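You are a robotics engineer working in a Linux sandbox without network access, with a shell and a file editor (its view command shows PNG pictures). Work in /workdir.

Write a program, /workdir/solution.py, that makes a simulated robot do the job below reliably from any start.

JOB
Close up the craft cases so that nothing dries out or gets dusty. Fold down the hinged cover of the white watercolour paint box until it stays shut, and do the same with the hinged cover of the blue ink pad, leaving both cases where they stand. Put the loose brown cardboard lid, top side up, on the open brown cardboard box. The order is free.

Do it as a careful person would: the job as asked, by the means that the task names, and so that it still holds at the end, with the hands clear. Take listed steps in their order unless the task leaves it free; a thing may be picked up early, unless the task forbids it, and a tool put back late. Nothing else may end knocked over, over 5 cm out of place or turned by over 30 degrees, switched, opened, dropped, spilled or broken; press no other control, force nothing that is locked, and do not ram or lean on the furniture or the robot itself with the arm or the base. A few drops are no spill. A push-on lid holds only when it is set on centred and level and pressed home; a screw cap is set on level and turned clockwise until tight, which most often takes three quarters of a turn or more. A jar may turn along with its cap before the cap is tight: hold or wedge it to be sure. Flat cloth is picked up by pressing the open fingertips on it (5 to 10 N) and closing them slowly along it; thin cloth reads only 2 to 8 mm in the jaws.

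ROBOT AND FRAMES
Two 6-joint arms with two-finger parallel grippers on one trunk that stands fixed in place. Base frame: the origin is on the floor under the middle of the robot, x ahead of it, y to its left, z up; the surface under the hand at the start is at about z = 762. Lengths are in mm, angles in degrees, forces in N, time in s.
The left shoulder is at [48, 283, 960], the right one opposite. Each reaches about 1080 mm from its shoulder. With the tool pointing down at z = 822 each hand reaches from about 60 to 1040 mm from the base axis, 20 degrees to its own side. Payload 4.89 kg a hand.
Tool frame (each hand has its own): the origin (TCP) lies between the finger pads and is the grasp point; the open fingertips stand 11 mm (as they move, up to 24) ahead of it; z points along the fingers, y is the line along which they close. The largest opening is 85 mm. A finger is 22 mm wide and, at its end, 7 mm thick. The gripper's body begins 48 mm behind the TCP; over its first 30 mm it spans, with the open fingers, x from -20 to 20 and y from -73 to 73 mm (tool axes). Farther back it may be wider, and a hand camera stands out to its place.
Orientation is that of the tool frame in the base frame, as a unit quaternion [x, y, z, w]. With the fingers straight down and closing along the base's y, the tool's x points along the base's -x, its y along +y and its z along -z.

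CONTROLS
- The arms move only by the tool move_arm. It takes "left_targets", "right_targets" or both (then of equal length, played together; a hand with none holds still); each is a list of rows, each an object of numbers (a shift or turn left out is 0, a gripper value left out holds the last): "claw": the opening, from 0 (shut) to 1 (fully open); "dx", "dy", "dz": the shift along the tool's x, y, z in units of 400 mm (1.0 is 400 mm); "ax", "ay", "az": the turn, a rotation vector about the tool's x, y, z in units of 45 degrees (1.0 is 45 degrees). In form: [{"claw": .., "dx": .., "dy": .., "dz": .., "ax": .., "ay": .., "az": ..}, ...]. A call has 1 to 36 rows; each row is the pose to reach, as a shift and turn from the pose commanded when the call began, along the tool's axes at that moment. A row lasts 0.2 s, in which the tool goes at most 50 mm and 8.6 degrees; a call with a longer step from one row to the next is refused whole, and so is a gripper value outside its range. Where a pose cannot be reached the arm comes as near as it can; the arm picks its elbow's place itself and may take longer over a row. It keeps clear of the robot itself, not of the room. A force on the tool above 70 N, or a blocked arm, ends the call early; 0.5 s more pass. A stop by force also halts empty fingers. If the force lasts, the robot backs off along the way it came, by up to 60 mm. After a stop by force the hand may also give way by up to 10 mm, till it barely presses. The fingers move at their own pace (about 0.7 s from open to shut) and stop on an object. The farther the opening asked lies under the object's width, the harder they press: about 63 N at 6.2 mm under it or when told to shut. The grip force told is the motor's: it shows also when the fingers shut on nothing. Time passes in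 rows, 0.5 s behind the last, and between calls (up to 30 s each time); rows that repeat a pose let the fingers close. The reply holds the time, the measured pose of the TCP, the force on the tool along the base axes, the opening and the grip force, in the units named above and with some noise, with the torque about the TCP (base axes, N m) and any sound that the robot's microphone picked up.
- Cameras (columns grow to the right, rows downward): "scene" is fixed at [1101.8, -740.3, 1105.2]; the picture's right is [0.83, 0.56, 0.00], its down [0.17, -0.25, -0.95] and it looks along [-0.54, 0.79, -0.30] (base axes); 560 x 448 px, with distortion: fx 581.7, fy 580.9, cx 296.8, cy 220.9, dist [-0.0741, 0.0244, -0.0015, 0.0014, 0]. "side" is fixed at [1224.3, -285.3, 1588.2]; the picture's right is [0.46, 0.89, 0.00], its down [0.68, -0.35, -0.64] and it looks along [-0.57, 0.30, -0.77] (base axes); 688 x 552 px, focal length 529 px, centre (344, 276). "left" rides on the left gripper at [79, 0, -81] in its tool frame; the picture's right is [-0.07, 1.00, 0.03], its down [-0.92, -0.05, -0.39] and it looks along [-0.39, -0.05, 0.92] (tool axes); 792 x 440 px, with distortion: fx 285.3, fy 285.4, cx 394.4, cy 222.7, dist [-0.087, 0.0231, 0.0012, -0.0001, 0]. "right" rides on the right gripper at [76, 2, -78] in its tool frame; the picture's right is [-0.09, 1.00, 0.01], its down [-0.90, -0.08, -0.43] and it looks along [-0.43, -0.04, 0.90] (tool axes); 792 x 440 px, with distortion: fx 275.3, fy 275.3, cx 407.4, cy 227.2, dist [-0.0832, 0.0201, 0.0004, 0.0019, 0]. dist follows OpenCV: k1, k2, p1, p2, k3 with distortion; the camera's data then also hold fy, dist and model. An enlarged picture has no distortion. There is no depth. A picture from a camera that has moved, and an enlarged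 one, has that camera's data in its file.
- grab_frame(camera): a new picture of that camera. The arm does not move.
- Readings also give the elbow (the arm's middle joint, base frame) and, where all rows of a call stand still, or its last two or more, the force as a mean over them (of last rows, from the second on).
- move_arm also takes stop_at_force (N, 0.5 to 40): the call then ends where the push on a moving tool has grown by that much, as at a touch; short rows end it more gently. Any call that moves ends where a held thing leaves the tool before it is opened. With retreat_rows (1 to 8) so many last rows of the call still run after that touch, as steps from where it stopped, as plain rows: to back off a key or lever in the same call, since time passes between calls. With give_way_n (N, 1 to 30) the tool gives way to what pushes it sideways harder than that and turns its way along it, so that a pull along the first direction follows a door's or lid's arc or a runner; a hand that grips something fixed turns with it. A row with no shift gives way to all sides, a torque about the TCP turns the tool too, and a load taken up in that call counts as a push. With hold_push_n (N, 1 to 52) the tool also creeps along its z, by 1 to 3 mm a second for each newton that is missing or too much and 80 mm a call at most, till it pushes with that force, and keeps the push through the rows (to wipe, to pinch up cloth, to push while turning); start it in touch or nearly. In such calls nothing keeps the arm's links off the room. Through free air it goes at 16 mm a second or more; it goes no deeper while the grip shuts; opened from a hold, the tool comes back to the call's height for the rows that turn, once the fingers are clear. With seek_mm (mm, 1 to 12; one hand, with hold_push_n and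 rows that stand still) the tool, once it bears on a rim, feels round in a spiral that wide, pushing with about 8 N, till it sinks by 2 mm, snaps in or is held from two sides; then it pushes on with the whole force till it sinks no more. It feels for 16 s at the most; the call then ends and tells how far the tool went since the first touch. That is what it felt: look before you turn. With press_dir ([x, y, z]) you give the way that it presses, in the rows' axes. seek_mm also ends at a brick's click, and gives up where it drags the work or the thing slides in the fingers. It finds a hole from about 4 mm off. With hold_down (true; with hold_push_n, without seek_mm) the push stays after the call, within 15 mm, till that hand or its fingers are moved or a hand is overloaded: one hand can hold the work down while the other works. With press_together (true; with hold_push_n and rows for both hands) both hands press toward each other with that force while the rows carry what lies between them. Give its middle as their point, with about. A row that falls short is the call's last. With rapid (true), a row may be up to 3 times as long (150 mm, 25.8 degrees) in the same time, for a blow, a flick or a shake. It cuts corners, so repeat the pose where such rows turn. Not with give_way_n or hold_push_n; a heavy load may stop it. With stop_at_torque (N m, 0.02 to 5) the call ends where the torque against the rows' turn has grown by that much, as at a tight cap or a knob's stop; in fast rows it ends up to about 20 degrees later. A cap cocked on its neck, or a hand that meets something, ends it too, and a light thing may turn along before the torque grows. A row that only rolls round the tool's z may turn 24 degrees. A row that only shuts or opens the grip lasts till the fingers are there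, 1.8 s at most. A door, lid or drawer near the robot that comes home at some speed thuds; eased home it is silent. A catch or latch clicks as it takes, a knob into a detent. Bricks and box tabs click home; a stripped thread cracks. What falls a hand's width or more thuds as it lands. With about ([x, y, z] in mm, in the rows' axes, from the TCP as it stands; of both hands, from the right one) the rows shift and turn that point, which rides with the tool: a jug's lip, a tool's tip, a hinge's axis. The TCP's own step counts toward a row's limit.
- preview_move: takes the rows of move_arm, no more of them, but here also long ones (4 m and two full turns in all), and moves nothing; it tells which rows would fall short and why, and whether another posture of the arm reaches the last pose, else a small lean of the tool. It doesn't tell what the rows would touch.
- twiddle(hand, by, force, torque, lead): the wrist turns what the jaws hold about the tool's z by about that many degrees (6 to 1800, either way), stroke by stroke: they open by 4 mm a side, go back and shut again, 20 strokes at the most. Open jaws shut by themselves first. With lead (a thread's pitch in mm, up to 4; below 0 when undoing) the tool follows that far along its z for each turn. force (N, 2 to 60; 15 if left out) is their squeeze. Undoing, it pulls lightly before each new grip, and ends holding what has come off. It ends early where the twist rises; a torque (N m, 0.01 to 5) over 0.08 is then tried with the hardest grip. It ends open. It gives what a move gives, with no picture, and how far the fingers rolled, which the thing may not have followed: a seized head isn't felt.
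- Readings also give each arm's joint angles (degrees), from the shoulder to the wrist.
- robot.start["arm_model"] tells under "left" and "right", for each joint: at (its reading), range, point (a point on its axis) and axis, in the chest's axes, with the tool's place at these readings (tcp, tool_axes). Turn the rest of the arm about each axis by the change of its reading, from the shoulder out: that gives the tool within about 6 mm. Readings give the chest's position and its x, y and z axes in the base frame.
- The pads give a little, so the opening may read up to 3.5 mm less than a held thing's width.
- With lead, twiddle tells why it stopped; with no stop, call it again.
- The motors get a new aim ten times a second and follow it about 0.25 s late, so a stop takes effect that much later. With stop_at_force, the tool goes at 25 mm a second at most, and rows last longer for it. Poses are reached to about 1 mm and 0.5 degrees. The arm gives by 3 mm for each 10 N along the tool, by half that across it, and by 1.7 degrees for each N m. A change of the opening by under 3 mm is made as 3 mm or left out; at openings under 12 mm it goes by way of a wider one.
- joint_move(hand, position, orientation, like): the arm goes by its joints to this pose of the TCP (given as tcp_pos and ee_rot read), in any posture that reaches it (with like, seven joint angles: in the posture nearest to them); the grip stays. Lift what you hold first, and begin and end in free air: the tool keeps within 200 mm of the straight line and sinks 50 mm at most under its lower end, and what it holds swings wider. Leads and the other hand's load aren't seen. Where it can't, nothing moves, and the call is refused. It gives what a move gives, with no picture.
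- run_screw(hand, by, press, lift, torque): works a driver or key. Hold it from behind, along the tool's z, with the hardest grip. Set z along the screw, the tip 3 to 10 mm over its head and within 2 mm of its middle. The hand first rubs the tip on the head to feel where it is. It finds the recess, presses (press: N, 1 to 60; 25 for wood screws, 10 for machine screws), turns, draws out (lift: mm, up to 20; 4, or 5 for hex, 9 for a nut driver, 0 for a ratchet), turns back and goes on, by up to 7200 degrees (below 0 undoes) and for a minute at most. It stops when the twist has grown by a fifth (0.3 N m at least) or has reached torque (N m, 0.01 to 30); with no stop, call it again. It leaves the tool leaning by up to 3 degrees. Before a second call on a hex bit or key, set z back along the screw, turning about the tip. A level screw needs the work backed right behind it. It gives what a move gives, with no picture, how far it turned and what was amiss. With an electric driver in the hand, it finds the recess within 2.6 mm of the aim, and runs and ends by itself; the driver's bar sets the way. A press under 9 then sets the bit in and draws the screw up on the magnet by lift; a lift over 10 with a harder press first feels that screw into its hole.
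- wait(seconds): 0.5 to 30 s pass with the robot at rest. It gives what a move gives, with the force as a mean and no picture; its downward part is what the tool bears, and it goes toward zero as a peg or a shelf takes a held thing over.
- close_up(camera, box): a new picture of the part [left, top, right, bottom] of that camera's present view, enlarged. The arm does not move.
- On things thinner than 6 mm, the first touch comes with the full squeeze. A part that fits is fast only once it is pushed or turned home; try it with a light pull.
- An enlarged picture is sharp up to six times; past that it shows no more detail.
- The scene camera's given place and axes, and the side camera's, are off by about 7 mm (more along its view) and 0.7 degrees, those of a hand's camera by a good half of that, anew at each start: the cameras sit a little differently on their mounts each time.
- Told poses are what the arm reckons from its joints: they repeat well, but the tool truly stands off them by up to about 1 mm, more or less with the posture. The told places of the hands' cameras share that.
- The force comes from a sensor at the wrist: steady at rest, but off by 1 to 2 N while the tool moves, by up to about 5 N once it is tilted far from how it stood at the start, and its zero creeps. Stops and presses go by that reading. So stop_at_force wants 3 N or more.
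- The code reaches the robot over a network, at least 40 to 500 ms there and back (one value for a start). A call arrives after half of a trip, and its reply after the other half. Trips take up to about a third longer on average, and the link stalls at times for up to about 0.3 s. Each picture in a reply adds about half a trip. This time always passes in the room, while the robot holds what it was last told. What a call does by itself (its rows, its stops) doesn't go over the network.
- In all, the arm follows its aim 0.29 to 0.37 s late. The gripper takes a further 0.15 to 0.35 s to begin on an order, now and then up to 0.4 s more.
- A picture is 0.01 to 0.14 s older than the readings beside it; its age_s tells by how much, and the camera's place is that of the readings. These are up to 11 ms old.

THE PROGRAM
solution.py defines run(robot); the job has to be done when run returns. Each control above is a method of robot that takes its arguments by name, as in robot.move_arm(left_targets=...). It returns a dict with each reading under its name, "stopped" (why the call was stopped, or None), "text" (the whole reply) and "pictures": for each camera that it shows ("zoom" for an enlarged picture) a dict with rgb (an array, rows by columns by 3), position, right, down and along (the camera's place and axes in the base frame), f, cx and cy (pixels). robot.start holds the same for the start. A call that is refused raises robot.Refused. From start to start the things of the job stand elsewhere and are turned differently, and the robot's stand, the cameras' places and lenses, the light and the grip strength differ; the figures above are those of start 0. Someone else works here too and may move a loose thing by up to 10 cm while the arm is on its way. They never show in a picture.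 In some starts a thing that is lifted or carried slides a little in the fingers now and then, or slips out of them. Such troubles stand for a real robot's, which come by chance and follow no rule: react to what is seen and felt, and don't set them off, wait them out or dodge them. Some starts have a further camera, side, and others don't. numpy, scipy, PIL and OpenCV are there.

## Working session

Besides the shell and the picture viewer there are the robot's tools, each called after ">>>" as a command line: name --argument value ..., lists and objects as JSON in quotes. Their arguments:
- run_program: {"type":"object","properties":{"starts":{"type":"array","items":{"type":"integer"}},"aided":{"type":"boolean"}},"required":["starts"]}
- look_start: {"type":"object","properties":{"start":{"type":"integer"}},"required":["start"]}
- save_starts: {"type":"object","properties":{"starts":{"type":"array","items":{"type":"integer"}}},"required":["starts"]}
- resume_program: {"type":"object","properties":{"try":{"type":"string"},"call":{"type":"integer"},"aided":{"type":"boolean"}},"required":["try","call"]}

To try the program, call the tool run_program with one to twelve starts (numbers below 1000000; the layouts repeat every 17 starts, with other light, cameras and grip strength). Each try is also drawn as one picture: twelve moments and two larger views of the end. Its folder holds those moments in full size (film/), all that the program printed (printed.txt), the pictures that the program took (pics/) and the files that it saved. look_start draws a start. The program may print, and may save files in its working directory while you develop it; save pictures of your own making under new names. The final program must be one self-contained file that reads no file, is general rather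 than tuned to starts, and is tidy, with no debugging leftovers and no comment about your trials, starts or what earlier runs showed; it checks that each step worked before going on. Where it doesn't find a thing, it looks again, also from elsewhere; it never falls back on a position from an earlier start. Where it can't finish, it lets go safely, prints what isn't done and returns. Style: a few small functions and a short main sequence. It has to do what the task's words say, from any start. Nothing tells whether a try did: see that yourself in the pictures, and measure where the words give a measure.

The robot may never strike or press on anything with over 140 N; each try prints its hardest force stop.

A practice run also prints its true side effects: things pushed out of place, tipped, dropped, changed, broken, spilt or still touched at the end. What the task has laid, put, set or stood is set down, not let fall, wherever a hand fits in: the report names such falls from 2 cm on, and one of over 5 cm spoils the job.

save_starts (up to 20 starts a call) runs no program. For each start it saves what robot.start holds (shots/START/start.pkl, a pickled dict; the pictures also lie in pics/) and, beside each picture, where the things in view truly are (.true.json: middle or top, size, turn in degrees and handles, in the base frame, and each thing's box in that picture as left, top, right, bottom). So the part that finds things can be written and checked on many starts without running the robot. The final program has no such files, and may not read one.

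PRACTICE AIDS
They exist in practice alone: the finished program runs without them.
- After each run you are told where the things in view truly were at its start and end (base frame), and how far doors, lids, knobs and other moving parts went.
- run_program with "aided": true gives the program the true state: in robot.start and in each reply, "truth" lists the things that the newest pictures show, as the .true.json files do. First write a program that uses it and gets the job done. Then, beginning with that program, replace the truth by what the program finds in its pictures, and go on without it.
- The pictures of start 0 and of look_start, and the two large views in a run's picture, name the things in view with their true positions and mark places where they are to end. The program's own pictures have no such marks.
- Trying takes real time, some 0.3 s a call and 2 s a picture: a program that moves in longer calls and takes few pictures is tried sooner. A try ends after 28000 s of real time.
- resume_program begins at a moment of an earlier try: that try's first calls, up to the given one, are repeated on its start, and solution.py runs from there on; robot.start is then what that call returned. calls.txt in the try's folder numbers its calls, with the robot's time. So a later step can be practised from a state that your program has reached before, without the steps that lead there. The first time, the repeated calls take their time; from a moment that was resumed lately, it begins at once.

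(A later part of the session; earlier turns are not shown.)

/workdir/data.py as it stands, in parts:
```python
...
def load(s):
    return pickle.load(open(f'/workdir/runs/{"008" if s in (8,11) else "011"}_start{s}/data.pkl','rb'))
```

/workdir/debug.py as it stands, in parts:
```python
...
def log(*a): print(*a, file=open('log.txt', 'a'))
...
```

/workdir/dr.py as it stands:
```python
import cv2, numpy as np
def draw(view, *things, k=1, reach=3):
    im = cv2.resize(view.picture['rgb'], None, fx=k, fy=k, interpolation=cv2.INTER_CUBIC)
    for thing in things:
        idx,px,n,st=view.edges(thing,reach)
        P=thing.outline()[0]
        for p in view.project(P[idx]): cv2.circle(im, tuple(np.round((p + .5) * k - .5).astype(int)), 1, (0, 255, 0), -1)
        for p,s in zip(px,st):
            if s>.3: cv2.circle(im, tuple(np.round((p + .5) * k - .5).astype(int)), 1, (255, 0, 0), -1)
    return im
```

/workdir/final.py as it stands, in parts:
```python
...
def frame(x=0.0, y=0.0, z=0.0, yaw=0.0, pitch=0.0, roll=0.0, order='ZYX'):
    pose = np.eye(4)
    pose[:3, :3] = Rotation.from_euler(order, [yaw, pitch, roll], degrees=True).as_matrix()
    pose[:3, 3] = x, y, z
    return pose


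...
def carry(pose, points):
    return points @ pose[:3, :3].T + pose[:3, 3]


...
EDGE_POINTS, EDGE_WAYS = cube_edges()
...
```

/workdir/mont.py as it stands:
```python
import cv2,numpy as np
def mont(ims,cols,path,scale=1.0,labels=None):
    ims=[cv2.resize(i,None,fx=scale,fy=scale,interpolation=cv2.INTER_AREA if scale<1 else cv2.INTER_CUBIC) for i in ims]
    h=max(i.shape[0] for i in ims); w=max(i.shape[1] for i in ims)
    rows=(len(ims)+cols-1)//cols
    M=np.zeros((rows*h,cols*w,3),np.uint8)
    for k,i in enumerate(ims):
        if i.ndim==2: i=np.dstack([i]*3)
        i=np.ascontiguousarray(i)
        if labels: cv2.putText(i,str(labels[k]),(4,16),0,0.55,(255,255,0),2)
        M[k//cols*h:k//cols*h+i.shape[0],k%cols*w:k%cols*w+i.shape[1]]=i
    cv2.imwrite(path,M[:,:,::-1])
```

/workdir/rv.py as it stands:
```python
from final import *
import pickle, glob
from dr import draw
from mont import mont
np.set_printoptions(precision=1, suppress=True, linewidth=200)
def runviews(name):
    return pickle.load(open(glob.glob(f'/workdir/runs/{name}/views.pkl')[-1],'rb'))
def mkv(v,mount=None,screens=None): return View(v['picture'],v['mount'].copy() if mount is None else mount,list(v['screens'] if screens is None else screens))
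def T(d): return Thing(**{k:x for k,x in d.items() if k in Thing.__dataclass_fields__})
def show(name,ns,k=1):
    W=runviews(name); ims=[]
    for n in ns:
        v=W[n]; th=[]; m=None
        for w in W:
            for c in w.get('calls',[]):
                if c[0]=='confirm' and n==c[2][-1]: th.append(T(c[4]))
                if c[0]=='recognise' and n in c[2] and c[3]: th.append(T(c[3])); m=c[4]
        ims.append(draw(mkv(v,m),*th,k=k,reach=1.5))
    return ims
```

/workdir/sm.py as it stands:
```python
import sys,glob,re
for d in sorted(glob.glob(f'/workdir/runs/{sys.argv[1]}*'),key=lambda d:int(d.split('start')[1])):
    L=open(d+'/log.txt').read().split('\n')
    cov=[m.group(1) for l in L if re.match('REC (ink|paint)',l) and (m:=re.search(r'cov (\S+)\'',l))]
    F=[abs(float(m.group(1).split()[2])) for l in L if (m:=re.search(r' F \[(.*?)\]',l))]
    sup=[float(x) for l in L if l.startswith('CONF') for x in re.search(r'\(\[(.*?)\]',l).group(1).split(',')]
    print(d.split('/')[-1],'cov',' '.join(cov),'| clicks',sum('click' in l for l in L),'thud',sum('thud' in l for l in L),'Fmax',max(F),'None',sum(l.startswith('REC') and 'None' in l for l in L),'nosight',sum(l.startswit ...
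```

>>> run_program --starts '[3410,3411,3412,3413,3414,3415,3416]'

```text
start 3410: the program ran to its end; ended at 308 s after 137 calls; force stops 0; side effects: none; picture: runs/045_start3410/film.png
truly, at the start (base frame, mm): gift box lid middle [721.0, 344.0, 774.0], turned -67.0 degrees; gift box middle [735.0, 178.0, 786.0], turned -104.0 degrees; ink pad lid middle [793.0, -358.0, 809.0], turned to 100.2 degrees (shut 0.0, open 180.0); paint box lid middle [812.0, -108.0, 804.0], turned to 100.2 degrees (shut 0.0, open 180.0); ink pad middle [747.0, -353.0, 773.0], turned -96.0 degrees; paint box middle [772.0, -104.0, 771.0], turned -96.0 degrees
truly, at the end (base frame, mm): gift box lid middle [735.0, 179.0, 802.0], turned -104.0 degrees; gift box middle [735.0, 178.0, 786.0], turned -104.0 degrees; ink pad lid middle [747.0, -352.0, 780.0], turned to -0.0 degrees (shut 0.0, open 180.0); paint box lid middle [771.0, -103.0, 779.0], turned to -0.0 degrees (shut 0.0, open 180.0); ink pad middle [748.0, -353.0, 773.0], turned -96.0 degrees
truly, parts that move: ink pad lid turns from 0 (shut) to 180 (open) degrees: 100.2 at the start, -0 to 101.1 on the way, -0 at the end; paint box lid turns from 0 (shut) to 180 (open) degrees: 100.2 at the start, -0 to 101.6 on the way, -0 at the end; glue stick knob turns from 0 (shut) to 360 (open) degrees: -0 at the start, -0 to -0 on the way, -0 at the end; lamp switch turns from -12 (shut) to 12 (open) degrees: 12 at the start, 12 to 12 on the way, 12 at the end; peg's sprung half turns from 0 (shut) to 14 (open) degrees: -0 at the start, -0 to -0 on the way, -0 at the end; peg's sprung half turns from 0 (shut) to 14 (open) degrees: -0 at the start, -0 to -0 on the way, -0 at the end;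 peg's sprung half turns from 0 (shut) to 14 (open) degrees: -0 at the start, -0 to -0 on the way, -0 at the end

start 3411: the program ran to its end; ended at 290 s after 137 calls; force stops 0; side effects: none; picture: runs/045_start3411/film.png
truly, at the start (base frame, mm): gift box lid middle [690.0, 427.0, 773.0], turned 103.0 degrees; gift box middle [677.0, 197.0, 785.0], turned 57.0 degrees; ink pad lid middle [895.0, -242.0, 808.0], turned to 100.2 degrees (shut 0.0, open 180.0); paint box lid middle [865.0, 7.0, 805.0], turned to 100.5 degrees (shut 0.0, open 180.0); pen cap middle [906.0, 369.0, 771.0], turned -165.0 degrees; felt pen middle [892.0, 421.0, 771.0], turned -165.0 degrees; ink pad middle [848.0, -247.0, 772.0], turned -84.0 degrees; peg's sprung half middle [1046.0, 392.0, 776.0], turned to -0.0 degrees (shut 0.0, open 14.0); clothes peg middle [1039.0, 394.0, 770.0], turned -20.0 degrees; paint box middle [821.0, 2.0, 770.0], turned -84.0 degrees; paper strip middle [1056.0, 279.0, 765.0], its own corners [[1189.0, 342.0, 766.0], [914.0, 241.0, 766.0], [923.0, 216.0, 765.0], [1198.0, 317.0, 766.0]], 100% lying open; paper strip middle [1058.0, 261.0, 766.0], its own corners [[1198.0, 307.0, 766.0], [911.0, 238.0, 766.0], [918.0, 212.0, 767.0], [1207.0, 282.0, 765.0]], 100% lying open
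truly, at the end (base frame, mm): gift box lid middle [676.0, 198.0, 801.0], turned 57.0 degrees; gift box middle [677.0, 198.0, 785.0], turned 57.0 degrees; ink pad lid middle [848.0, -247.0, 778.0], turned to -0.0 degrees (shut 0.0, open 180.0); paint box lid middle [821.0, 1.0, 778.0], turned to -0.0 degrees (shut 0.0, open 180.0)
truly, parts that move: ink pad lid turns from 0 (shut) to 180 (open) degrees: 100.2 at the start, -0 to 101.4 on the way, -0 at the end; paint box lid turns from 0 (shut) to 180 (open) degrees: 100.5 at the start, -0 to 101.6 on the way, -0 at the end; peg's sprung half turns from 0 (shut) to 14 (open) degrees: -0 at the start, -0 to -0 on the way, -0 at the end; lamp head turns from -20 (shut) to 70 (open) degrees: 27.6 at the start, 27.6 to 27.6 on the way, 27.6 at the end; glue stick knob turns from 0 (shut) to 360 (open) degrees: -0 at the start, -0 to -0 on the way, -0 at the end; peg's sprung half turns from 0 (shut) to 14 (open) degrees: -0 at the start, -0 to -0 on the way, -0 at the end; lamp switch turns from -12 (shut) to 12 (open) degrees: 12 at the start, 12 to 12 on the way, 12 at the end; peg's sprung half turns from 0 (shut) to 14 (open) degrees: -0 at the start, -0 to -0 on the way, -0 at the end

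start 3412: the program ran to its end; ended at 322 s after 142 calls; force stops 0; side effects: none; picture: runs/045_start3412/film.png
truly, at the start (base frame, mm): gift box lid middle [699.0, 158.0, 764.0], turned 152.0 degrees; gift box middle [612.0, -79.0, 776.0], turned 27.0 degrees; ink pad lid middle [773.0, -371.0, 799.0], turned to 100.2 degrees (shut 0.0, open 180.0); paint box lid middle [780.0, -121.0, 795.0], turned to 100.3 degrees (shut 0.0, open 180.0); ink pad middle [727.0, -369.0, 763.0], turned -93.0 degrees; paint box middle [738.0, -119.0, 762.0], turned -93.0 degrees; glue cap middle [941.0, -448.0, 830.0], turned -93.0 degrees; paper circle middle [873.0, -525.0, 756.0], its own corners [[855.0, -506.0, 756.0], [853.0, -544.0, 756.0], [891.0, -545.0, 756.0], [893.0, -507.0, 756.0]], 100% lying open; pen cap middle [878.0, 230.0, 762.0], turned -174.0 degrees; glue stick middle [941.0, -448.0, 799.0], turned -93.0 degrees; felt pen middle [872.0, 284.0, 762.0], turned -174.0 degrees; paper slip middle [858.0, -645.0, 756.0], its own corners [[819.0, -593.0, 756.0], [822.0, -698.0, 756.0], [896.0, -696.0, 756.0], [893.0, -591.0, 756.0]], 100% lying open; glue stick knob middle [941.0, -448.0, 762.0], turned to -0.0 degrees (shut 0.0, open 360.0)
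truly, at the end (base frame, mm): gift box lid middle [613.0, -80.0, 792.0], turned -153.0 degrees; gift box middle [614.0, -80.0, 776.0], turned 27.0 degrees; ink pad lid middle [728.0, -368.0, 770.0], turned to -0.0 degrees (shut 0.0, open 180.0); paint box lid middle [738.0, -119.0, 769.0], turned to -0.0 degrees (shut 0.0, open 180.0); ink pad middle [729.0, -369.0, 763.0], turned -92.0 degrees
truly, parts that move: ink pad lid turns from 0 (shut) to 180 (open) degrees: 100.2 at the start, -0 to 100.4 on the way, -0 at the end; paint box lid turns from 0 (shut) to 180 (open) degrees: 100.3 at the start, -0 to 100.9 on the way, -0 at the end; glue stick knob turns from 0 (shut) to 360 (open) degrees: -0 at the start, -0 to -0 on the way, -0 at the end; peg's sprung half turns from 0 (shut) to 14 (open) degrees: -0 at the start, -0 to -0 on the way, -0 at the end

start 3413: the program ran to its end; ended at 298 s after 137 calls; force stops 0; side effects: none; picture: runs/045_start3413/film.png
truly, at the start (base frame, mm): gift box lid middle [749.0, 541.0, 761.0], turned -47.0 degrees; gift box middle [751.0, 304.0, 773.0], turned 52.0 degrees; ink pad lid middle [853.0, -276.0, 796.0], turned to 100.2 degrees (shut 0.0, open 180.0); paint box lid middle [844.0, -26.0, 792.0], turned to 100.2 degrees (shut 0.0, open 180.0); ink pad middle [806.0, -277.0, 760.0], turned -89.0 degrees; paint box middle [803.0, -27.0, 759.0], turned -89.0 degrees
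truly, at the end (base frame, mm): gift box lid middle [753.0, 304.0, 789.0], turned 51.0 degrees; gift box middle [753.0, 305.0, 773.0], turned 51.0 degrees; ink pad lid middle [806.0, -277.0, 767.0], turned to -0.0 degrees (shut 0.0, open 180.0); paint box lid middle [803.0, -27.0, 766.0], turned to -0.0 degrees (shut 0.0, open 180.0)
truly, parts that move: ink pad lid turns from 0 (shut) to 180 (open) degrees: 100.2 at the start, -0 to 101.3 on the way, -0 at the end; paint box lid turns from 0 (shut) to 180 (open) degrees: 100.2 at the start, -0 to 100.9 on the way, -0 at the end; glue stick knob turns from 0 (shut) to 360 (open) degrees: -0 at the start, -0 to -0 on the way, -0 at the end; lamp switch turns from -12 (shut) to 12 (open) degrees: 12 at the start, 12 to 12 on the way, 12 at the end; peg's sprung half turns from 0 (shut) to 14 (open) degrees: -0 at the start, -0 to -0 on the way, -0 at the end; peg's sprung half turns from 0 (shut) to 14 (open) degrees: -0 at the start, -0 to -0 on the way, -0 at the end; peg's sprung half turns from 0 (shut) to 14 (open) degrees: -0 at the start, -0 to -0 on the way, -0 at the end

start 3414: the program ran to its end; ended at 351 s after 157 calls; force stops 0; side effects: none; picture: runs/045_start3414/film.png
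truly, at the start (base frame, mm): gift box lid middle [640.0, 603.0, 763.0], turned -117.0 degrees; gift box middle [551.0, 238.0, 775.0], turned -166.0 degrees; ink pad lid middle [794.0, -195.0, 798.0], turned to 100.2 degrees (shut 0.0, open 180.0); paint box lid middle [770.0, 54.0, 793.0], turned to 100.2 degrees (shut 0.0, open 180.0); ink pad middle [748.0, -198.0, 762.0], turned -86.0 degrees; glue cap middle [970.0, -252.0, 829.0], turned -86.0 degrees; paper circle middle [911.0, -336.0, 755.0], its own corners [[891.0, -319.0, 755.0], [894.0, -357.0, 755.0], [932.0, -354.0, 755.0], [929.0, -316.0, 755.0]], 100% lying open; glue stick middle [970.0, -252.0, 798.0], turned -86.0 degrees
truly, at the end (base frame, mm): gift box lid middle [554.0, 238.0, 791.0], turned -166.0 degrees; gift box middle [553.0, 238.0, 775.0], turned -166.0 degrees; ink pad lid middle [748.0, -199.0, 768.0], turned to -0.0 degrees (shut 0.0, open 180.0); paint box lid middle [728.0, 51.0, 768.0], turned to -0.0 degrees (shut 0.0, open 180.0); felt pen middle [814.0, 467.0, 761.0], turned -167.0 degrees
truly, parts that move: ink pad lid turns from 0 (shut) to 180 (open) degrees: 100.2 at the start, -0 to 101 on the way, -0 at the end; paint box lid turns from 0 (shut) to 180 (open) degrees: 100.2 at the start, -0 to 101.8 on the way, -0 at the end; lamp head turns from -20 (shut) to 70 (open) degrees: 27.6 at the start, 27.6 to 27.6 on the way, 27.6 at the end; peg's sprung half turns from 0 (shut) to 14 (open) degrees: -0 at the start, -0 to -0 on the way, -0 at the end; lamp switch turns from -12 (shut) to 12 (open) degrees: 12 at the start, 12 to 12 on the way, 12 at the end; glue stick knob turns from 0 (shut) to 360 (open) degrees: -0 at the start, -0 to -0 on the way, -0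 at the end; peg's sprung half turns from 0 (shut) to 14 (open) degrees: -0 at the start, -0 to -0 on the way, -0 at the end; peg's sprung half turns from 0 (shut) to 14 (open) degrees: -0 at the start, -0 to -0 on the way, -0 at the end
Looking again: the cardboard lid is not where it was expected.

start 3415: the program ran to its end; ended at 346 s after 143 calls; force stops 0; side effects: none; picture: runs/045_start3415/film.png
truly, at the start (base frame, mm): gift box lid middle [793.0, 414.0, 777.0], turned 85.0 degrees; gift box middle [665.0, 72.0, 789.0], turned -62.0 degrees; ink pad lid middle [791.0, -345.0, 812.0], turned to 100.2 degrees (shut 0.0, open 180.0); paint box lid middle [800.0, -95.0, 808.0], turned to 100.3 degrees (shut 0.0, open 180.0); ink pad middle [745.0, -342.0, 776.0], turned -93.0 degrees; paint box middle [757.0, -93.0, 774.0], turned -93.0 degrees; paper circle middle [890.0, -500.0, 769.0], its own corners [[872.0, -480.0, 769.0], [870.0, -518.0, 769.0], [908.0, -520.0, 769.0], [910.0, -482.0, 769.0]], 100% lying open
truly, at the end (base frame, mm): gift box lid middle [664.0, 72.0, 805.0], turned -62.0 degrees; gift box middle [664.0, 72.0, 789.0], turned -62.0 degrees; ink pad lid middle [746.0, -342.0, 782.0], turned to -0.0 degrees (shut 0.0, open 180.0); paint box lid middle [758.0, -93.0, 782.0], turned to -0.0 degrees (shut 0.0, open 180.0); ink pad middle [747.0, -342.0, 776.0], turned -93.0 degrees
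truly, parts that move: ink pad lid turns from 0 (shut) to 180 (open) degrees: 100.2 at the start, -0 to 101.2 on the way, -0 at the end; paint box lid turns from 0 (shut) to 180 (open) degrees: 100.3 at the start, -0 to 102.5 on the way, -0 at the end; glue stick knob turns from 0 (shut) to 360 (open) degrees: -0 at the start, -0 to -0 on the way, -0 at the end; lamp head turns from -20 (shut) to 70 (open) degrees: 27.6 at the start, 27.6 to 27.6 on the way, 27.6 at the end; peg's sprung half turns from 0 (shut) to 14 (open) degrees: -0 at the start, -0 to -0 on the way, -0 at the end; lamp switch turns from -12 (shut) to 12 (open) degrees: 12 at the start, 12 to 12 on the way, 12 at the end; peg's sprung half turns from 0 (shut) to 14 (open) degrees: -0 at the start, -0 to -0 on the way, -0 at the end; peg's sprung half turns from 0 (shut) to 14 (open) degrees: -0 at the start, -0 to -0 on the way, -0 at the end

start 3416: the program ran to its end; ended at 300 s after 135 calls; force stops 0; side effects: none; picture: runs/045_start3416/film.png
truly, at the start (base frame, mm): gift box lid middle [768.0, 294.0, 774.0], turned -52.0 degrees; gift box middle [715.0, 80.0, 786.0], turned 137.0 degrees; ink pad lid middle [739.0, -370.0, 809.0], turned to 100.2 degrees (shut 0.0, open 180.0); paint box lid middle [763.0, -122.0, 809.0], turned to 101.4 degrees (shut 0.0, open 180.0); ink pad middle [693.0, -366.0, 773.0], turned -95.0 degrees; pen cap middle [872.0, 225.0, 772.0], turned -176.0 degrees; felt pen middle [868.0, 279.0, 773.0], turned -176.0 degrees; paint box middle [716.0, -117.0, 772.0], turned -95.0 degrees; peg's sprung half middle [950.0, 242.0, 778.0], turned to -0.0 degrees (shut 0.0, open 14.0); clothes peg middle [946.0, 247.0, 771.0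], turned -50.0 degrees; glue cap middle [904.0, -456.0, 840.0], turned -95.0 degrees; paper circle middle [832.0, -529.0, 767.0], its own corners [[814.0, -509.0, 767.0], [811.0, -547.0, 767.0], [849.0, -550.0, 767.0], [852.0, -512.0, 767.0]], 100% lying open; glue stick middle [904.0, -456.0, 809.0], turned -95.0 degrees
truly, at the end (base frame, mm): gift box lid middle [715.0, 80.0, 802.0], turned -43.0 degrees; gift box middle [715.0, 80.0, 786.0], turned 137.0 degrees; ink pad lid middle [694.0, -367.0, 780.0], turned to -0.0 degrees (shut 0.0, open 180.0); paint box lid middle [717.0, -117.0, 781.0], turned to -0.0 degrees (shut 0.0, open 180.0); ink pad middle [695.0, -367.0, 773.0], turned -95.0 degrees
truly, parts that move: ink pad lid turns from 0 (shut) to 180 (open) degrees: 100.2 at the start, -0 to 102.5 on the way, -0 at the end; paint box lid turns from 0 (shut) to 180 (open) degrees: 101.4 at the start, -0 to 104 on the way, -0 at the end; peg's sprung half turns from 0 (shut) to 14 (open) degrees: -0 at the start, -0 to -0 on the way, -0 at the end; glue stick knob turns from 0 (shut) to 360 (open) degrees: -0 at the start, -0 to -0 on the way, -0 at the end; peg's sprung half turns from 0 (shut) to 14 (open) degrees: -0 at the start, -0 to -0 on the way, -0 at the end; lamp switch turns from -12 (shut) to 12 (open) degrees: 12 at the start, 12 to 12 on the way, 12 at the end; peg's sprung half turns from 0 (shut) to 14 (open) degrees: -0 at the start, -0 to -0 on the way, -0 at the end
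```

```bash
cd /workdir; python sm.py 045
```

```text
045_start3410 cov 101.5 3.2 -0.3 101.0 4.0 0.1 | clicks 2 thud 0 Fmax 17.2 None 0 nosight 0 lidREC 2 reach 0 minsup [0.68, 0.77]
045_start3411 cov 101.8 2.7 -0.3 101.5 3.7 0.4 | clicks 2 thud 0 Fmax 13.8 None 0 nosight 0 lidREC 2 reach 0 minsup [0.69, 0.74]
045_start3412 cov 101.7 4.2 -0.4 101.1 4.1 -0.2 | clicks 2 thud 0 Fmax 5.0 None 0 nosight 0 lidREC 2 reach 0 minsup [0.66, 0.74]
045_start3413 cov 101.8 2.7 -0.8 100.9 3.8 0.1 | clicks 2 thud 0 Fmax 1.1 None 0 nosight 0 lidREC 2 reach 0 minsup [0.62, 0.7]
045_start3414 cov 101.8 4.2 -0.7 101.0 5.2 0.9 | clicks 2 thud 0 Fmax 25.6 None 0 nosight 0 lidREC 3 reach 0 minsup [0.0, 0.67]
045_start3415 cov 102.0 4.4 -0.5 101.0 3.9 0.5 | clicks 2 thud 0 Fmax 15.9 None 0 nosight 0 lidREC 2 reach 0 minsup [0.64, 0.7]
045_start3416 cov 102.0 4.3 -0.9 101.8 3.9 -0.1 | clicks 2 thud 0 Fmax 21.0 None 0 nosight 0 lidREC 2 reach 0 minsup [0.66, 0.73]
```

```bash
cd /workdir && cp final.py final_v045.py && grep -h "CONF.*cov [2-5]\.[0-9] " runs/04[45]*/log.txt | sed 's/.* d //' | awk '{gsub(/[][]/,""); printf "%s ", $2}'; echo; cat > t35.py <<'E'
from rv import *
import json,re
TH={}
for f in glob.glob('shots/*/pics/*.true.json'):
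    J=json.load(open(f)); J=J if isinstance(J,list) else J.get('things',[])
    for t in J: TH.setdefault(int(f.split('/')[1])%17,{})[t['name'],round(t['centre'][0],-1),round(t['centre'][1],-1)]=t
def dist(t,P):
    q=np.abs(carry(inv(frame(*t['centre'],t.get('yaw',0))),P))-np.array(t['size'])/2
    return norm(q.clip(0),axis=1).min()
body=np.array([[0,0,-12],[0,50,0],[0,-50,0],[0,73,60],[0,-73,60],[-100,0,82],[-100,0,110]]+[[45*np.cos(a),45*np.sin(a),z] for a in np.arange(8)*np.pi/4 for z in (120,170,220,270)])
for d in sorted(glob.glob('runs/04[45]*')):
    s=int(d.split('start')[1]); ts=list(TH[s%17].values())
    P=np.vstack([carry(frame(*map(float,m.group(1).split())),body) for l in open(d+'/log.txt') if (m:=re.match(r'\s+mv . \S+ \[(.*?)\]',l))])
    oth=[t for t in ts if 'size' in t and 'centre' in t and not re.match('gift|ink|paint',t['name'])]
    ds=sorted((round(dist(t,P)),t['name']) for t in oth)
    lid=[t for t in ts if t['name']=='gift box lid'][0]; E_=carry(frame(*lid['centre'],lid['yaw']),EDGE_POINTS*[54,39,8])
    print(s%17,ds[:1],[x for x in ds if 'lamp' in x[1]][:1],'lid nb',min((round(dist(t,E_)),t['name']) for t in ts if 'size' in t and 'centre' in t and t['name']!='gift box lid'))
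E
python t35.py
```

```text
2.2 0.8 0.7 0. 1.6 0.1 -0.3 0.4 -3.8 -3.5 1.4 1.1 -1. -1.2 2. 0.6 4. 2.4 0.3 1.4 2.8 1.5 -3.2 -2.7 -1.7 -0.5 0.2 -0.7 1.6 1. 1.1 -0.3 
0 [(118, 'glue cap')] [] lid nb (129, 'felt pen')
2 [(106, 'felt pen')] [] lid nb (122, 'felt pen')
3 [(118, 'glue cap')] [] lid nb (170, 'felt pen')
4 [(84, 'felt pen')] [] lid nb (35, 'pen cap')
5 [(97, 'pen cap')] [] lid nb (123, 'gift box')
6 [(101, 'felt pen')] [] lid nb (46, 'felt pen')
7 [(116, 'glue cap')] [] lid nb (182, 'gift box')
8 [(72, 'felt pen')] [] lid nb (28, 'gift box')
9 [(81, 'pen cap')] [] lid nb (153, 'felt pen')
10 [(119, 'glue cap')] [] lid nb (45, 'gift box')
11 [(118, 'glue cap')] [] lid nb (108, 'gift box')
12 [(116, 'glue cap')] [] lid nb (121, 'pen cap')
13 [(112, 'pen cap')] [] lid nb (110, 'gift box')
14 [(119, 'glue cap')] [] lid nb (169, 'felt pen')
15 [(82, 'felt pen')] [] lid nb (73, 'felt pen')
16 [(62, 'felt pen')] [] lid nb (30, 'felt pen')
```

```bash
cd /workdir && cat ed.py && cat -n final.py | sed -n 1,380p
```

```text
class Ed:
    def __init__(s,p='final.py'): s.p=p; s.s=open(p).read()
    def r(s,a,b):
        assert s.s.count(a)==1,(s.s.count(a),a)
        s.s=s.s.replace(a,b)
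    def between(s,a,b,new):
        i=s.s.index(a); j=s.s.index(b,i+1) if b else len(s.s)
        s.s=s.s[:i]+new+s.s[j:]
    def save(s):
        open(s.p,'w').write(s.s)
        open('solution.py','w').write(open('final.py').read()+open('debug.py').read())
     1	"""Shut the ink pad and the paint box, and put the cardboard lid on its box.
     2	
     3	Lengths are in mm, angles in degrees. Poses are 4 x 4 frames; a hand's frame has its origin
     4	at the TCP, z back along the fingers, y along their closing line and x away from the camera.
     5	"""
     6	from dataclasses import dataclass, replace
     7	from itertools import product
     8	
     9	import cv2
    10	import numpy as np
    11	from numpy.linalg import inv, norm
    12	from scipy.spatial.transform import Rotation
    13	
    14	TOOL_SIGNS = np.array([-1.0, 1.0, -1.0])
    15	FULLY_OPEN = 85.0
    16	ROUGH_TABLE = 762.0
    17	MOUNT_SPREAD = np.array([3, 3, 6, 0.35, 0.35, 0.35])
    18	MIN_SUPPORT = 0.45
    19	TRIES = 8
    20	LOOKOUTS = [(590, -170), (660, -400), (670, 30), (590, 250), (650, 480)]
    21	MORE_LOOKOUTS = [(540, -50), (780, -260), (570, -520), (780, 40), (540, 400), (600, 620), (760, 320)]
    22	
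    23	
    24	class Setback(Exception):
    25	    """A step did not go as planned; it can be tried again after a new look."""
    26	
    27	
    28	class GiveUp(Exception):
    29	    """A part of the job cannot be finished."""
    30	
    31	
    32	# Geometry
    33	
    34	def frame(x=0.0, y=0.0, z=0.0, yaw=0.0, pitch=0.0, roll=0.0, order='ZYX'):
    35	    pose = np.eye(4)
    36	    pose[:3, :3] = Rotation.from_euler(order, [yaw, pitch, roll], degrees=True).as_matrix()
    37	    pose[:3, 3] = x, y, z
    38	    return pose
    39	
    40	
    41	def numbers(pose, order='ZYX'):
    42	    """The arguments of frame() that give this pose."""
    43	    return np.r_[pose[:3, 3], Rotation.from_matrix(pose[:3, :3]).as_euler(order, degrees=True)]
    44	
    45	
    46	def between(start, end, step):
    47	    """Even steps from one pose to another. Leaning about the base's axes keeps the wrist on a straight line."""
    48	    start, end = numbers(start, 'zyx'), numbers(end, 'zyx')
    49	    count = max(norm((end - start)[:3]) / step, norm((end - start)[3:], 1) / min(step, 8))
    50	    return [frame(*values, 'zyx') for values in np.linspace(start, end, int(count) + 2)[1:]]
    51	
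    52	
    53	def carry(pose, points):
    54	    return points @ pose[:3, :3].T + pose[:3, 3]
    55	
    56	
    57	def nearest_yaw(yaw, wanted):
    58	    """The given yaw or its opposite, whichever is nearer to the wanted one."""
    59	    return wanted + (yaw - wanted + 90) % 180 - 90
    60	
    61	
    62	def cube_edges():
    63	    """Points on the edges of the cube from -1 to 1, and the edges' directions there."""
    64	    edges = [(np.roll([t, a, b], axis), np.eye(3)[axis])
    65	             for axis, a, b, t in product(range(3), (-1, 1), (-1, 1), np.linspace(-0.9, 0.9, 20))
    66	             if axis < 2 or abs(t) < 0.1]
    67	    return map(np.array, zip(*edges))
    68	
    69	
    70	EDGE_POINTS, EDGE_WAYS = cube_edges()
    71	
    72	
    73	@dataclass
    74	class Thing:
    75	    """A block standing on (x, y, z). A case also has a cover, hinged along its +y side and open by that angle."""
    76	    name: str
    77	    colour: str
    78	    usual_size: tuple
    79	    hollow: bool = False
    80	    hinged: bool = False
    81	    all_edges: bool = False
    82	    cover: float = 0.0
    83	    scale: float = 1.0
    84	    x: float = 0.0
    85	    y: float = 0.0
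    86	    z: float = ROUGH_TABLE
    87	    yaw: float = 0.0
    88	    pitch: float = 0.0
    89	    roll: float = 0.0
    90	
    91	    @property
    92	    def size(self):
    93	        return self.scale * np.array(self.usual_size)
    94	
    95	    @property
    96	    def foot(self):
    97	        return frame(self.x, self.y, self.z, self.yaw, self.pitch, self.roll)
    98	
    99	    @property
   100	    def top(self):
   101	        return self.foot @ frame(z=self.size[2])
   102	
   103	    def lip(self, angle):
   104	        """The frame in the middle of the cover's free edge, on its outer face."""
   105	        _, wide, high = self.size
   106	        return self.top @ frame(y=wide / 2, roll=-angle) @ frame(y=-wide, z=high + 1)
   107	
   108	    def put(self, foot):
   109	        return replace(self, **dict(zip(('x', 'y', 'z', 'yaw', 'pitch', 'roll'), numbers(foot))))
   110	
   111	    def blocks(self):
   112	        """The middle frame and half sizes of each part."""
   113	        tops = [self.top, self.lip(self.cover) @ frame(y=self.size[1] / 2)] if self.hinged else [self.top]
   114	        return [(top @ frame(z=-self.size[2] / 2), self.size / 2) for top in tops]
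   115	
   116	    def outline(self):
   117	        blocks = self.blocks()
   118	        return (np.vstack([carry(middle, EDGE_POINTS * half) for middle, half in blocks]),
   119	                np.vstack([EDGE_WAYS @ middle[:3, :3].T for middle, _ in blocks]))
   120	
   121	
   122	INK_PAD = Thing('ink pad', 'blue', (110, 71, 7), hinged=True, yaw=-90)
   123	PAINT_BOX = Thing('paint box', 'white', (164, 66, 7), hinged=True, yaw=-90)
   124	BOX = Thing('cardboard box', 'brown', (100, 70, 40), hollow=True)
   125	LID = Thing('cardboard lid', 'brown', (108, 78, 16))
   126	
   127	
   128	# Seeing
   129	
   130	class View:
   131	    """A hand camera's picture. mount corrects the camera's told place; screens are blocks that hide things."""
   132	
   133	    def __init__(self, picture, mount, screens):
   134	        self.picture, self.mount, self.screens = picture, mount, screens
   135	        self.axes = np.array([picture['right'], picture['down'], picture['along']])
   136	        smooth = cv2.GaussianBlur(picture['rgb'].astype(np.float32) / 255, (0, 0), 0.7)
   137	        self.lab = cv2.cvtColor(smooth, cv2.COLOR_RGB2Lab)
   138	
   139	    def project(self, points):
   140	        lens = self.picture
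   141	        local = carry(frame(*self.mount), (points - lens['position']) @ self.axes.T)
   142	        x, y = np.moveaxis(local[..., :2] / np.maximum(local[..., 2:], 1), -1, 0)
   143	        k1, k2, p1, p2, k3 = lens.get('dist', np.zeros(5))
   144	        r2 = np.minimum(x * x + y * y, 9)
   145	        gain = 1 + r2 * (k1 + r2 * (k2 + r2 * k3))
   146	        u = x * gain + 2 * p1 * x * y + p2 * (r2 + 2 * x * x)
   147	        v = y * gain + 2 * p2 * x * y + p1 * (r2 + 2 * y * y)
   148	        return np.stack([lens['cx'] + lens['f'] * u, lens['cy'] + lens.get('fy', lens['f']) * v], -1)
   149	
   150	    def colours(self, pixels):
   151	        return cv2.remap(self.lab, pixels.astype(np.float32), None, cv2.INTER_LINEAR, borderMode=cv2.BORDER_REPLICATE)
   152	
   153	    def sees(self, points, blocks=(), depth=1):
   154	        """Which points are in the picture with a free line of sight, out to depth times their distance."""
   155	        pixels = self.project(points)
   156	        seen = np.all((pixels > 3) & (pixels < np.array(self.lab.shape[1::-1]) - 4), -1)
   157	        eye = self.picture['position'] - self.mount[:3] @ self.axes
   158	        for middle, half in [*blocks, *self.screens]:
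   159	            start, ray = carry(inv(middle), eye), (points - eye) @ middle[:3, :3] + 1e-9
   160	            a, b = (0.05 - half - start) / ray, (half - 0.05 - start) / ray
   161	            seen &= np.minimum(a, b).max(-1) > np.minimum(np.maximum(a, b).min(-1), depth)
   162	        return seen
   163	
   164	    def edges(self, thing, reach):
   165	        """For each usable outline point: its index, the best edge pixel within reach mm, its normal and strength."""
   166	        (points, ways), blocks, count = thing.outline(), thing.blocks(), len(EDGE_POINTS)
   167	        silhouette = self.sees(points, blocks, np.inf)
   168	        on_top = np.r_[np.zeros(len(points) - count, bool), EDGE_POINTS[:, 2] == 1]
   169	        usable = silhouette | on_top & self.sees(points, blocks) if thing.all_edges else silhouette & on_top
   170	        index = np.flatnonzero(usable)
   171	        faint = 6 * (reach / 1.5) ** 1.5
   172	        reach = max(2.5, reach * self.picture['f'] / norm(points.mean(0) - self.picture['position']))
   173	        pixels = self.project(points[index])
   174	        if not len(index):
   175	            return index, pixels, pixels, np.zeros(0)
   176	        along = self.project(points[index] + ways[index]) - pixels
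   177	        along /= norm(along, axis=1, keepdims=True)
   178	        normal = along[:, ::-1] * [1, -1]
   179	        normal *= np.sign(np.sum(normal * (pixels - self.project(points.mean(0))), 1, keepdims=True))
   180	        steps = np.arange(-reach - 1, reach + 1.1, 0.25)
   181	        lines = pixels[:, None] + (steps[:, None] + 0.7) * normal[:, None]
   182	        strips = np.array([self.colours(lines + k * along[:, None]) for k in range(-2, 3)]) * [0.7, 1, 1]
   183	        slope = norm((strips[:, :, 6:] - strips[:, :, :-6]).mean(0), axis=2)
   184	        crest = slope[:, 1:-1] >= np.maximum(slope[:, :-2], slope[:, 2:])
   185	        peaks = crest * np.maximum(slope[:, 1:-1] - norm(strips[0] - strips[-1], axis=2)[:, 4:-4], 0)
   186	        strength = peaks ** 2 / (peaks ** 2 + faint) * np.exp(-(steps[4:-4] / reach) ** 2)
   187	        return index, lines[np.arange(len(index)), strength.argmax(1) + 4], normal, strength.max(1)
   188	
   189	
   190	def fit(thing, views, first_reach=10, calibrate=False, **spread):
   191	    """Draw the outline onto the pictures' edges by changing the named values (and, to calibrate, the mount).
   192	
   193	    Gives the fitted thing and, for each view, how well each outline point is supported (0 to 1).
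   194	    """
   195	    def adopt(values):
   196	        if calibrate:
   197	            views[0].mount[:] = values[-6:] * MOUNT_SPREAD
   198	        return replace(thing, **{key: getattr(thing, key) + spread[key] * v for key, v in zip(spread, values)})
   199	
   200	    def misses(values):
   201	        points = adopt(values).outline()[0]
   202	        return [np.sum((view.project(points[index]) - pixels) * normal, 1)
   203	                for view, (index, pixels, normal, _) in zip(views, found)]
   204	
   205	    values = np.r_[np.zeros(len(spread)), views[0].mount / MOUNT_SPREAD if calibrate else []]
   206	    unit = np.eye(len(values))
   207	    for reach in np.geomspace(first_reach, 1.5, 7):
   208	        fitted = adopt(values)
   209	        found = [view.edges(fitted, reach) for view in views]
   210	        strength, miss = np.concatenate([edges[3] for edges in found]), np.concatenate(misses(values))
   211	        slopes = np.array([np.concatenate(misses(values + 0.01 * nudge)) - miss for nudge in unit]) / 0.01
   212	        step = np.zeros(len(values))
   213	        for width in np.geomspace(2 * reach, 0.3 * reach, 6):
   214	            weighted = slopes * strength / (1 + ((miss + step @ slopes) / width) ** 2) / 3
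   215	            step = -np.linalg.solve(weighted @ slopes.T + unit, weighted @ miss + values)
   216	        values = values + step
   217	    fitted = adopt(values)
   218	    return fitted, [view.edges(fitted, 1.5)[3] for view in views]
   219	
   220	
   221	def has_colour(lab, colour):
   222	    light, red, yellow = np.moveaxis(lab, -1, 0)
   223	    if colour == 'blue':
   224	        return (yellow < -4) & (red > -0.1 * yellow - 3)
   225	    if colour == 'white':
   226	        return (np.hypot(red, yellow) < 24) & (light > 45)
   227	    return (yellow > np.minimum(0.2 * light, 3 * (97 - light))) & (yellow > 0.9 * red - 2) & (red > -15)
   228	
   229	
   230	def looks_like(thing, view):
   231	    """Whether the top has the thing's colour and, for cardboard, is plain (lid) or shows an inside (box)."""
   232	    grid = np.stack(np.meshgrid(np.linspace(-0.42, 0.42, 42), np.linspace(-0.4, 0.4, 30), 0), -1)[:, :, 0]
   233	    points = carry(thing.top, grid * thing.size)
   234	    lab, seen = view.colours(view.project(points)), view.sees(points)
   235	    if seen.mean() < 0.8 or has_colour(lab, thing.colour)[seen].mean() < 0.2:
   236	        return False
   237	    shade = np.log(lab[..., 0] + 15)
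   238	    patchy = np.abs(shade - cv2.GaussianBlur(shade, (0, 0), 3))[seen].mean() > 0.019
   239	    return thing.hinged or patchy == thing.hollow
   240	
   241	
   242	def rectangles(thing, view, centre, span):
   243	    """The three likeliest places, within span of centre, of a rectangle with the size and colour of the thing's top."""
   244	    cell, n = 2.0, int(span / 2) + 50
   245	    grid = cell * np.stack(np.meshgrid(np.arange(-n, n + 1), np.arange(-n, n + 1), 0), -1)[:, :, 0]
   246	    plane = grid + [centre[0], centre[1], thing.top[2, 3]]
   247	    lab = view.colours(view.project(plane))
   248	    coloured = np.float32(has_colour(lab, thing.colour) & view.sees(plane))
   249	    half = np.round(thing.size[:2] / 2 / cell).astype(int)
   250	    yaws, scores = np.arange(0.0, 180, 5), []
   251	    for yaw in yaws:
   252	        turn = cv2.getRotationMatrix2D((n, n), yaw, 1)
   253	        turned = cv2.warpAffine(lab, turn, coloured.shape)
   254	        slope = [norm(cv2.Sobel(turned, -1, 1 - k, k), axis=2) / 8 for k in (0, 1)]
   255	        score = np.minimum(0.3 + 2.3 * cv2.blur(cv2.warpAffine(coloured, turn, coloured.shape), tuple(2 * half)), 1)
   256	        for k, length in enumerate([(1, 2 * half[1]), (2 * half[0], 1)]):
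   257	            straight = np.maximum(slope[k] - 2 * slope[1 - k], 0)
   258	            side = cv2.blur(cv2.dilate(straight / (straight + 2), np.ones((3, 3))), length)
   259	            side = np.maximum(side, 0.9 * cv2.dilate(side, np.ones((5, 5)))).clip(0)
   260	            score *= (np.roll(side, half[k], 1 - k) * np.roll(side, -half[k], 1 - k)) ** 0.25
   261	        scores.append(cv2.warpAffine(score, turn, coloured.shape, flags=cv2.WARP_INVERSE_MAP))
   262	    best, best_yaw = np.max(scores, 0) * (norm(grid, axis=2) < span), yaws[np.argmax(scores, 0)]
   263	    for _ in range(3):
   264	        peak = np.unravel_index(best.argmax(), best.shape)
   265	        yield best[peak], thing.put(frame(*plane[peak][:2], thing.z, nearest_yaw(best_yaw[peak], thing.yaw)))
   266	        best[norm(plane - plane[peak], axis=2) < 35] = 0
   267	
   268	
   269	def sightings(thing, views, span=290, centre=None):
   270	    """The distinct places at which any of the pictures seems to show the thing, the likeliest first."""
   271	    ranked = [(score, place, view) for view in views for score, place in
   272	              rectangles(thing, view, view.picture['position'] + [130, 0, 0] if centre is None else centre, span)]
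   273	    places = []
   274	    for score, place, view in sorted(ranked, key=lambda entry: -entry[0]):
   275	        if score > 0.4 and all(gap(place, other) > 70 for other in places) and looks_like(place, view):
   276	            places.append(place)
   277	    return places
   278	
   279	
   280	def refine(guess, views, reach, mount):
   281	    """Fit a rough guess to pictures from several sides. All but the thin-rimmed box also calibrate the camera."""
   282	    views[0].mount[:] = mount
   283	    spread = {'x': 15, 'y': 15, 'z': 10, 'yaw': 5}
   284	    if guess.hollow:
   285	        return fit(fit(guess, views, reach, **spread)[0], views, 6, **spread)
   286	    guess, _ = fit(guess, views, reach, calibrate=True, scale=0.04, **spread)
   287	    spread.update({'cover': 10} if guess.hinged else {'pitch': 8, 'roll': 8})
   288	    return fit(guess, views, 0.4 * reach, calibrate=True, scale=0.04, **spread)
   289	
   290	
   291	def postures(place, eye):
   292	    """The ways a thing sighted from eye may stand: a cover at any angle, cardboard at any height or leaning."""
   293	    if place.hinged:
   294	        ways = (0, 2), (0, 50), (0, 75), (0, 100), (0, 125), (0, 180), (180, 100), (180, 180)
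   295	        return [replace(place, yaw=place.yaw + turn, cover=cover, all_edges=True) for turn, cover in ways]
   296	    ways = [(rise, 0, 0) for rise in range(-20, 41, 6)]
   297	    if not place.hollow:
   298	        ways += [(ROUGH_TABLE + 20 - place.z, *lean) for lean in ((22, 0), (-22, 0), (0, 32), (0, -32))]
   299	    top = place.top[:3, 3]
   300	    ray = (top - eye) / (top - eye)[2]
   301	    return [place.put(frame(*(top + rise * ray), place.yaw, pitch, roll) @ frame(z=-place.size[2]))
   302	            for rise, pitch, roll in ways]
   303	
   304	
   305	def recognise(place, views):
   306	    """The best supported fit of a thing sighted in the first picture, or None."""
   307	    guesses = postures(place, views[0].picture['position'])
   308	    mount = views[0].mount.copy()
   309	    best, _ = max((refine(guess, views, reach, mount) for guess in guesses for reach in (25, 10)), key=evidence)
   310	    found, support = refine(replace(best, all_edges=best.cover > 20), views, 10, mount)
   311	    if all(map(is_supported, support)) and abs(found.scale - 1) < 0.12:
   312	        return found
   313	    views[0].mount[:] = mount
   314	    return None
   315	
   316	
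   317	def evidence(fitted):
   318	    return np.sum(np.concatenate(fitted[1]) - MIN_SUPPORT)
   319	
   320	
   321	def gap(thing, other):
   322	    return norm(thing.top[:3, 3] - other.top[:3, 3])
   323	
   324	
   325	def is_supported(support):
   326	    return np.sum(support) > MIN_SUPPORT * max(len(support), 20)
   327	
   328	
   329	def confirm(thing, *views, **spread):
   330	    """The thing as new pictures show it, provided that it is still about where it was."""
   331	    found, support = fit(thing, views, x=5, y=5, yaw=3, **spread)
   332	    if not all(map(is_supported, support)) or gap(found, thing) > 12:
   333	        raise Setback(f'the {thing.name} is not where it was expected')
   334	    return found
   335	
   336	
   337	# Moving
   338	
   339	class Hand:
   340	    def __init__(self, robot, side):
   341	        self.robot, self.side, self.reply = robot, side, robot.start
   342	        self.aim = self.pose
   343	        self.mount = np.zeros(6)
   344	        self.eye = carry(inv(self.pose), np.array(robot.start['pictures'][side]['position']))
   345	        self.shoulder = np.add(robot.start['arm_model'][side]['point'][0], robot.start['chest position'])
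   346	
   347	    def read(self, name):
   348	        return np.array(self.reply[f'{self.side}_{name}'], float)
   349	
   350	    @property
   351	    def pose(self):
   352	        pose = frame(*self.read('tcp_pos'))
   353	        pose[:3, :3] = Rotation.from_quat(self.read('ee_rot')).as_matrix() * TOOL_SIGNS
   354	        return pose
   355	
   356	    def row(self, pose, opening):
   357	        change = inv(self.aim) @ pose
   358	        shift = change[:3, 3] * TOOL_SIGNS / 400
   359	        turn = Rotation.from_matrix(change[:3, :3]).as_rotvec(degrees=True) * TOOL_SIGNS / 45
   360	        row = dict(zip(('dx', 'dy', 'dz', 'ax', 'ay', 'az'), map(float, [*shift, *turn])))
   361	        return row if opening is None else {**row, 'claw': float(min(opening / FULLY_OPEN, 1))}
   362	
   363	    def move(self, *poses, step=40.0, opening=None, **options):
   364	        """Go through the poses at step mm a row; false if the move was stopped or fell short."""
   365	        path = [pose for start, end in zip((self.aim, *poses), poses) for pose in between(start, end, step)]
   366	        for first in range(0, len(path), 36):
   367	            part = path[first:first + 36]
   368	            rows = [self.row(pose, opening) for pose in part]
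   369	            self.reply = self.robot.move_arm(**{f'{self.side}_targets': rows}, **options)
   370	            pressing = abs(self.read('contact_force')[2]) > 4
   371	            error = np.zeros(6) if pressing else numbers(inv(part[-1]) @ self.pose)
   372	            if self.reply['stopped'] or norm(error) > 8:
   373	                self.aim = self.pose
   374	                return False
   375	            # Rows count from the commanded pose, which is not told: keep the estimate of it near the readings.
   376	            self.aim = part[-1] @ frame(*(error if norm(error) > 3 else error / 4))
   377	        return True
   378	
   379	    def go(self, *poses, **options):
   380	        """A move that the next step depends on."""
```

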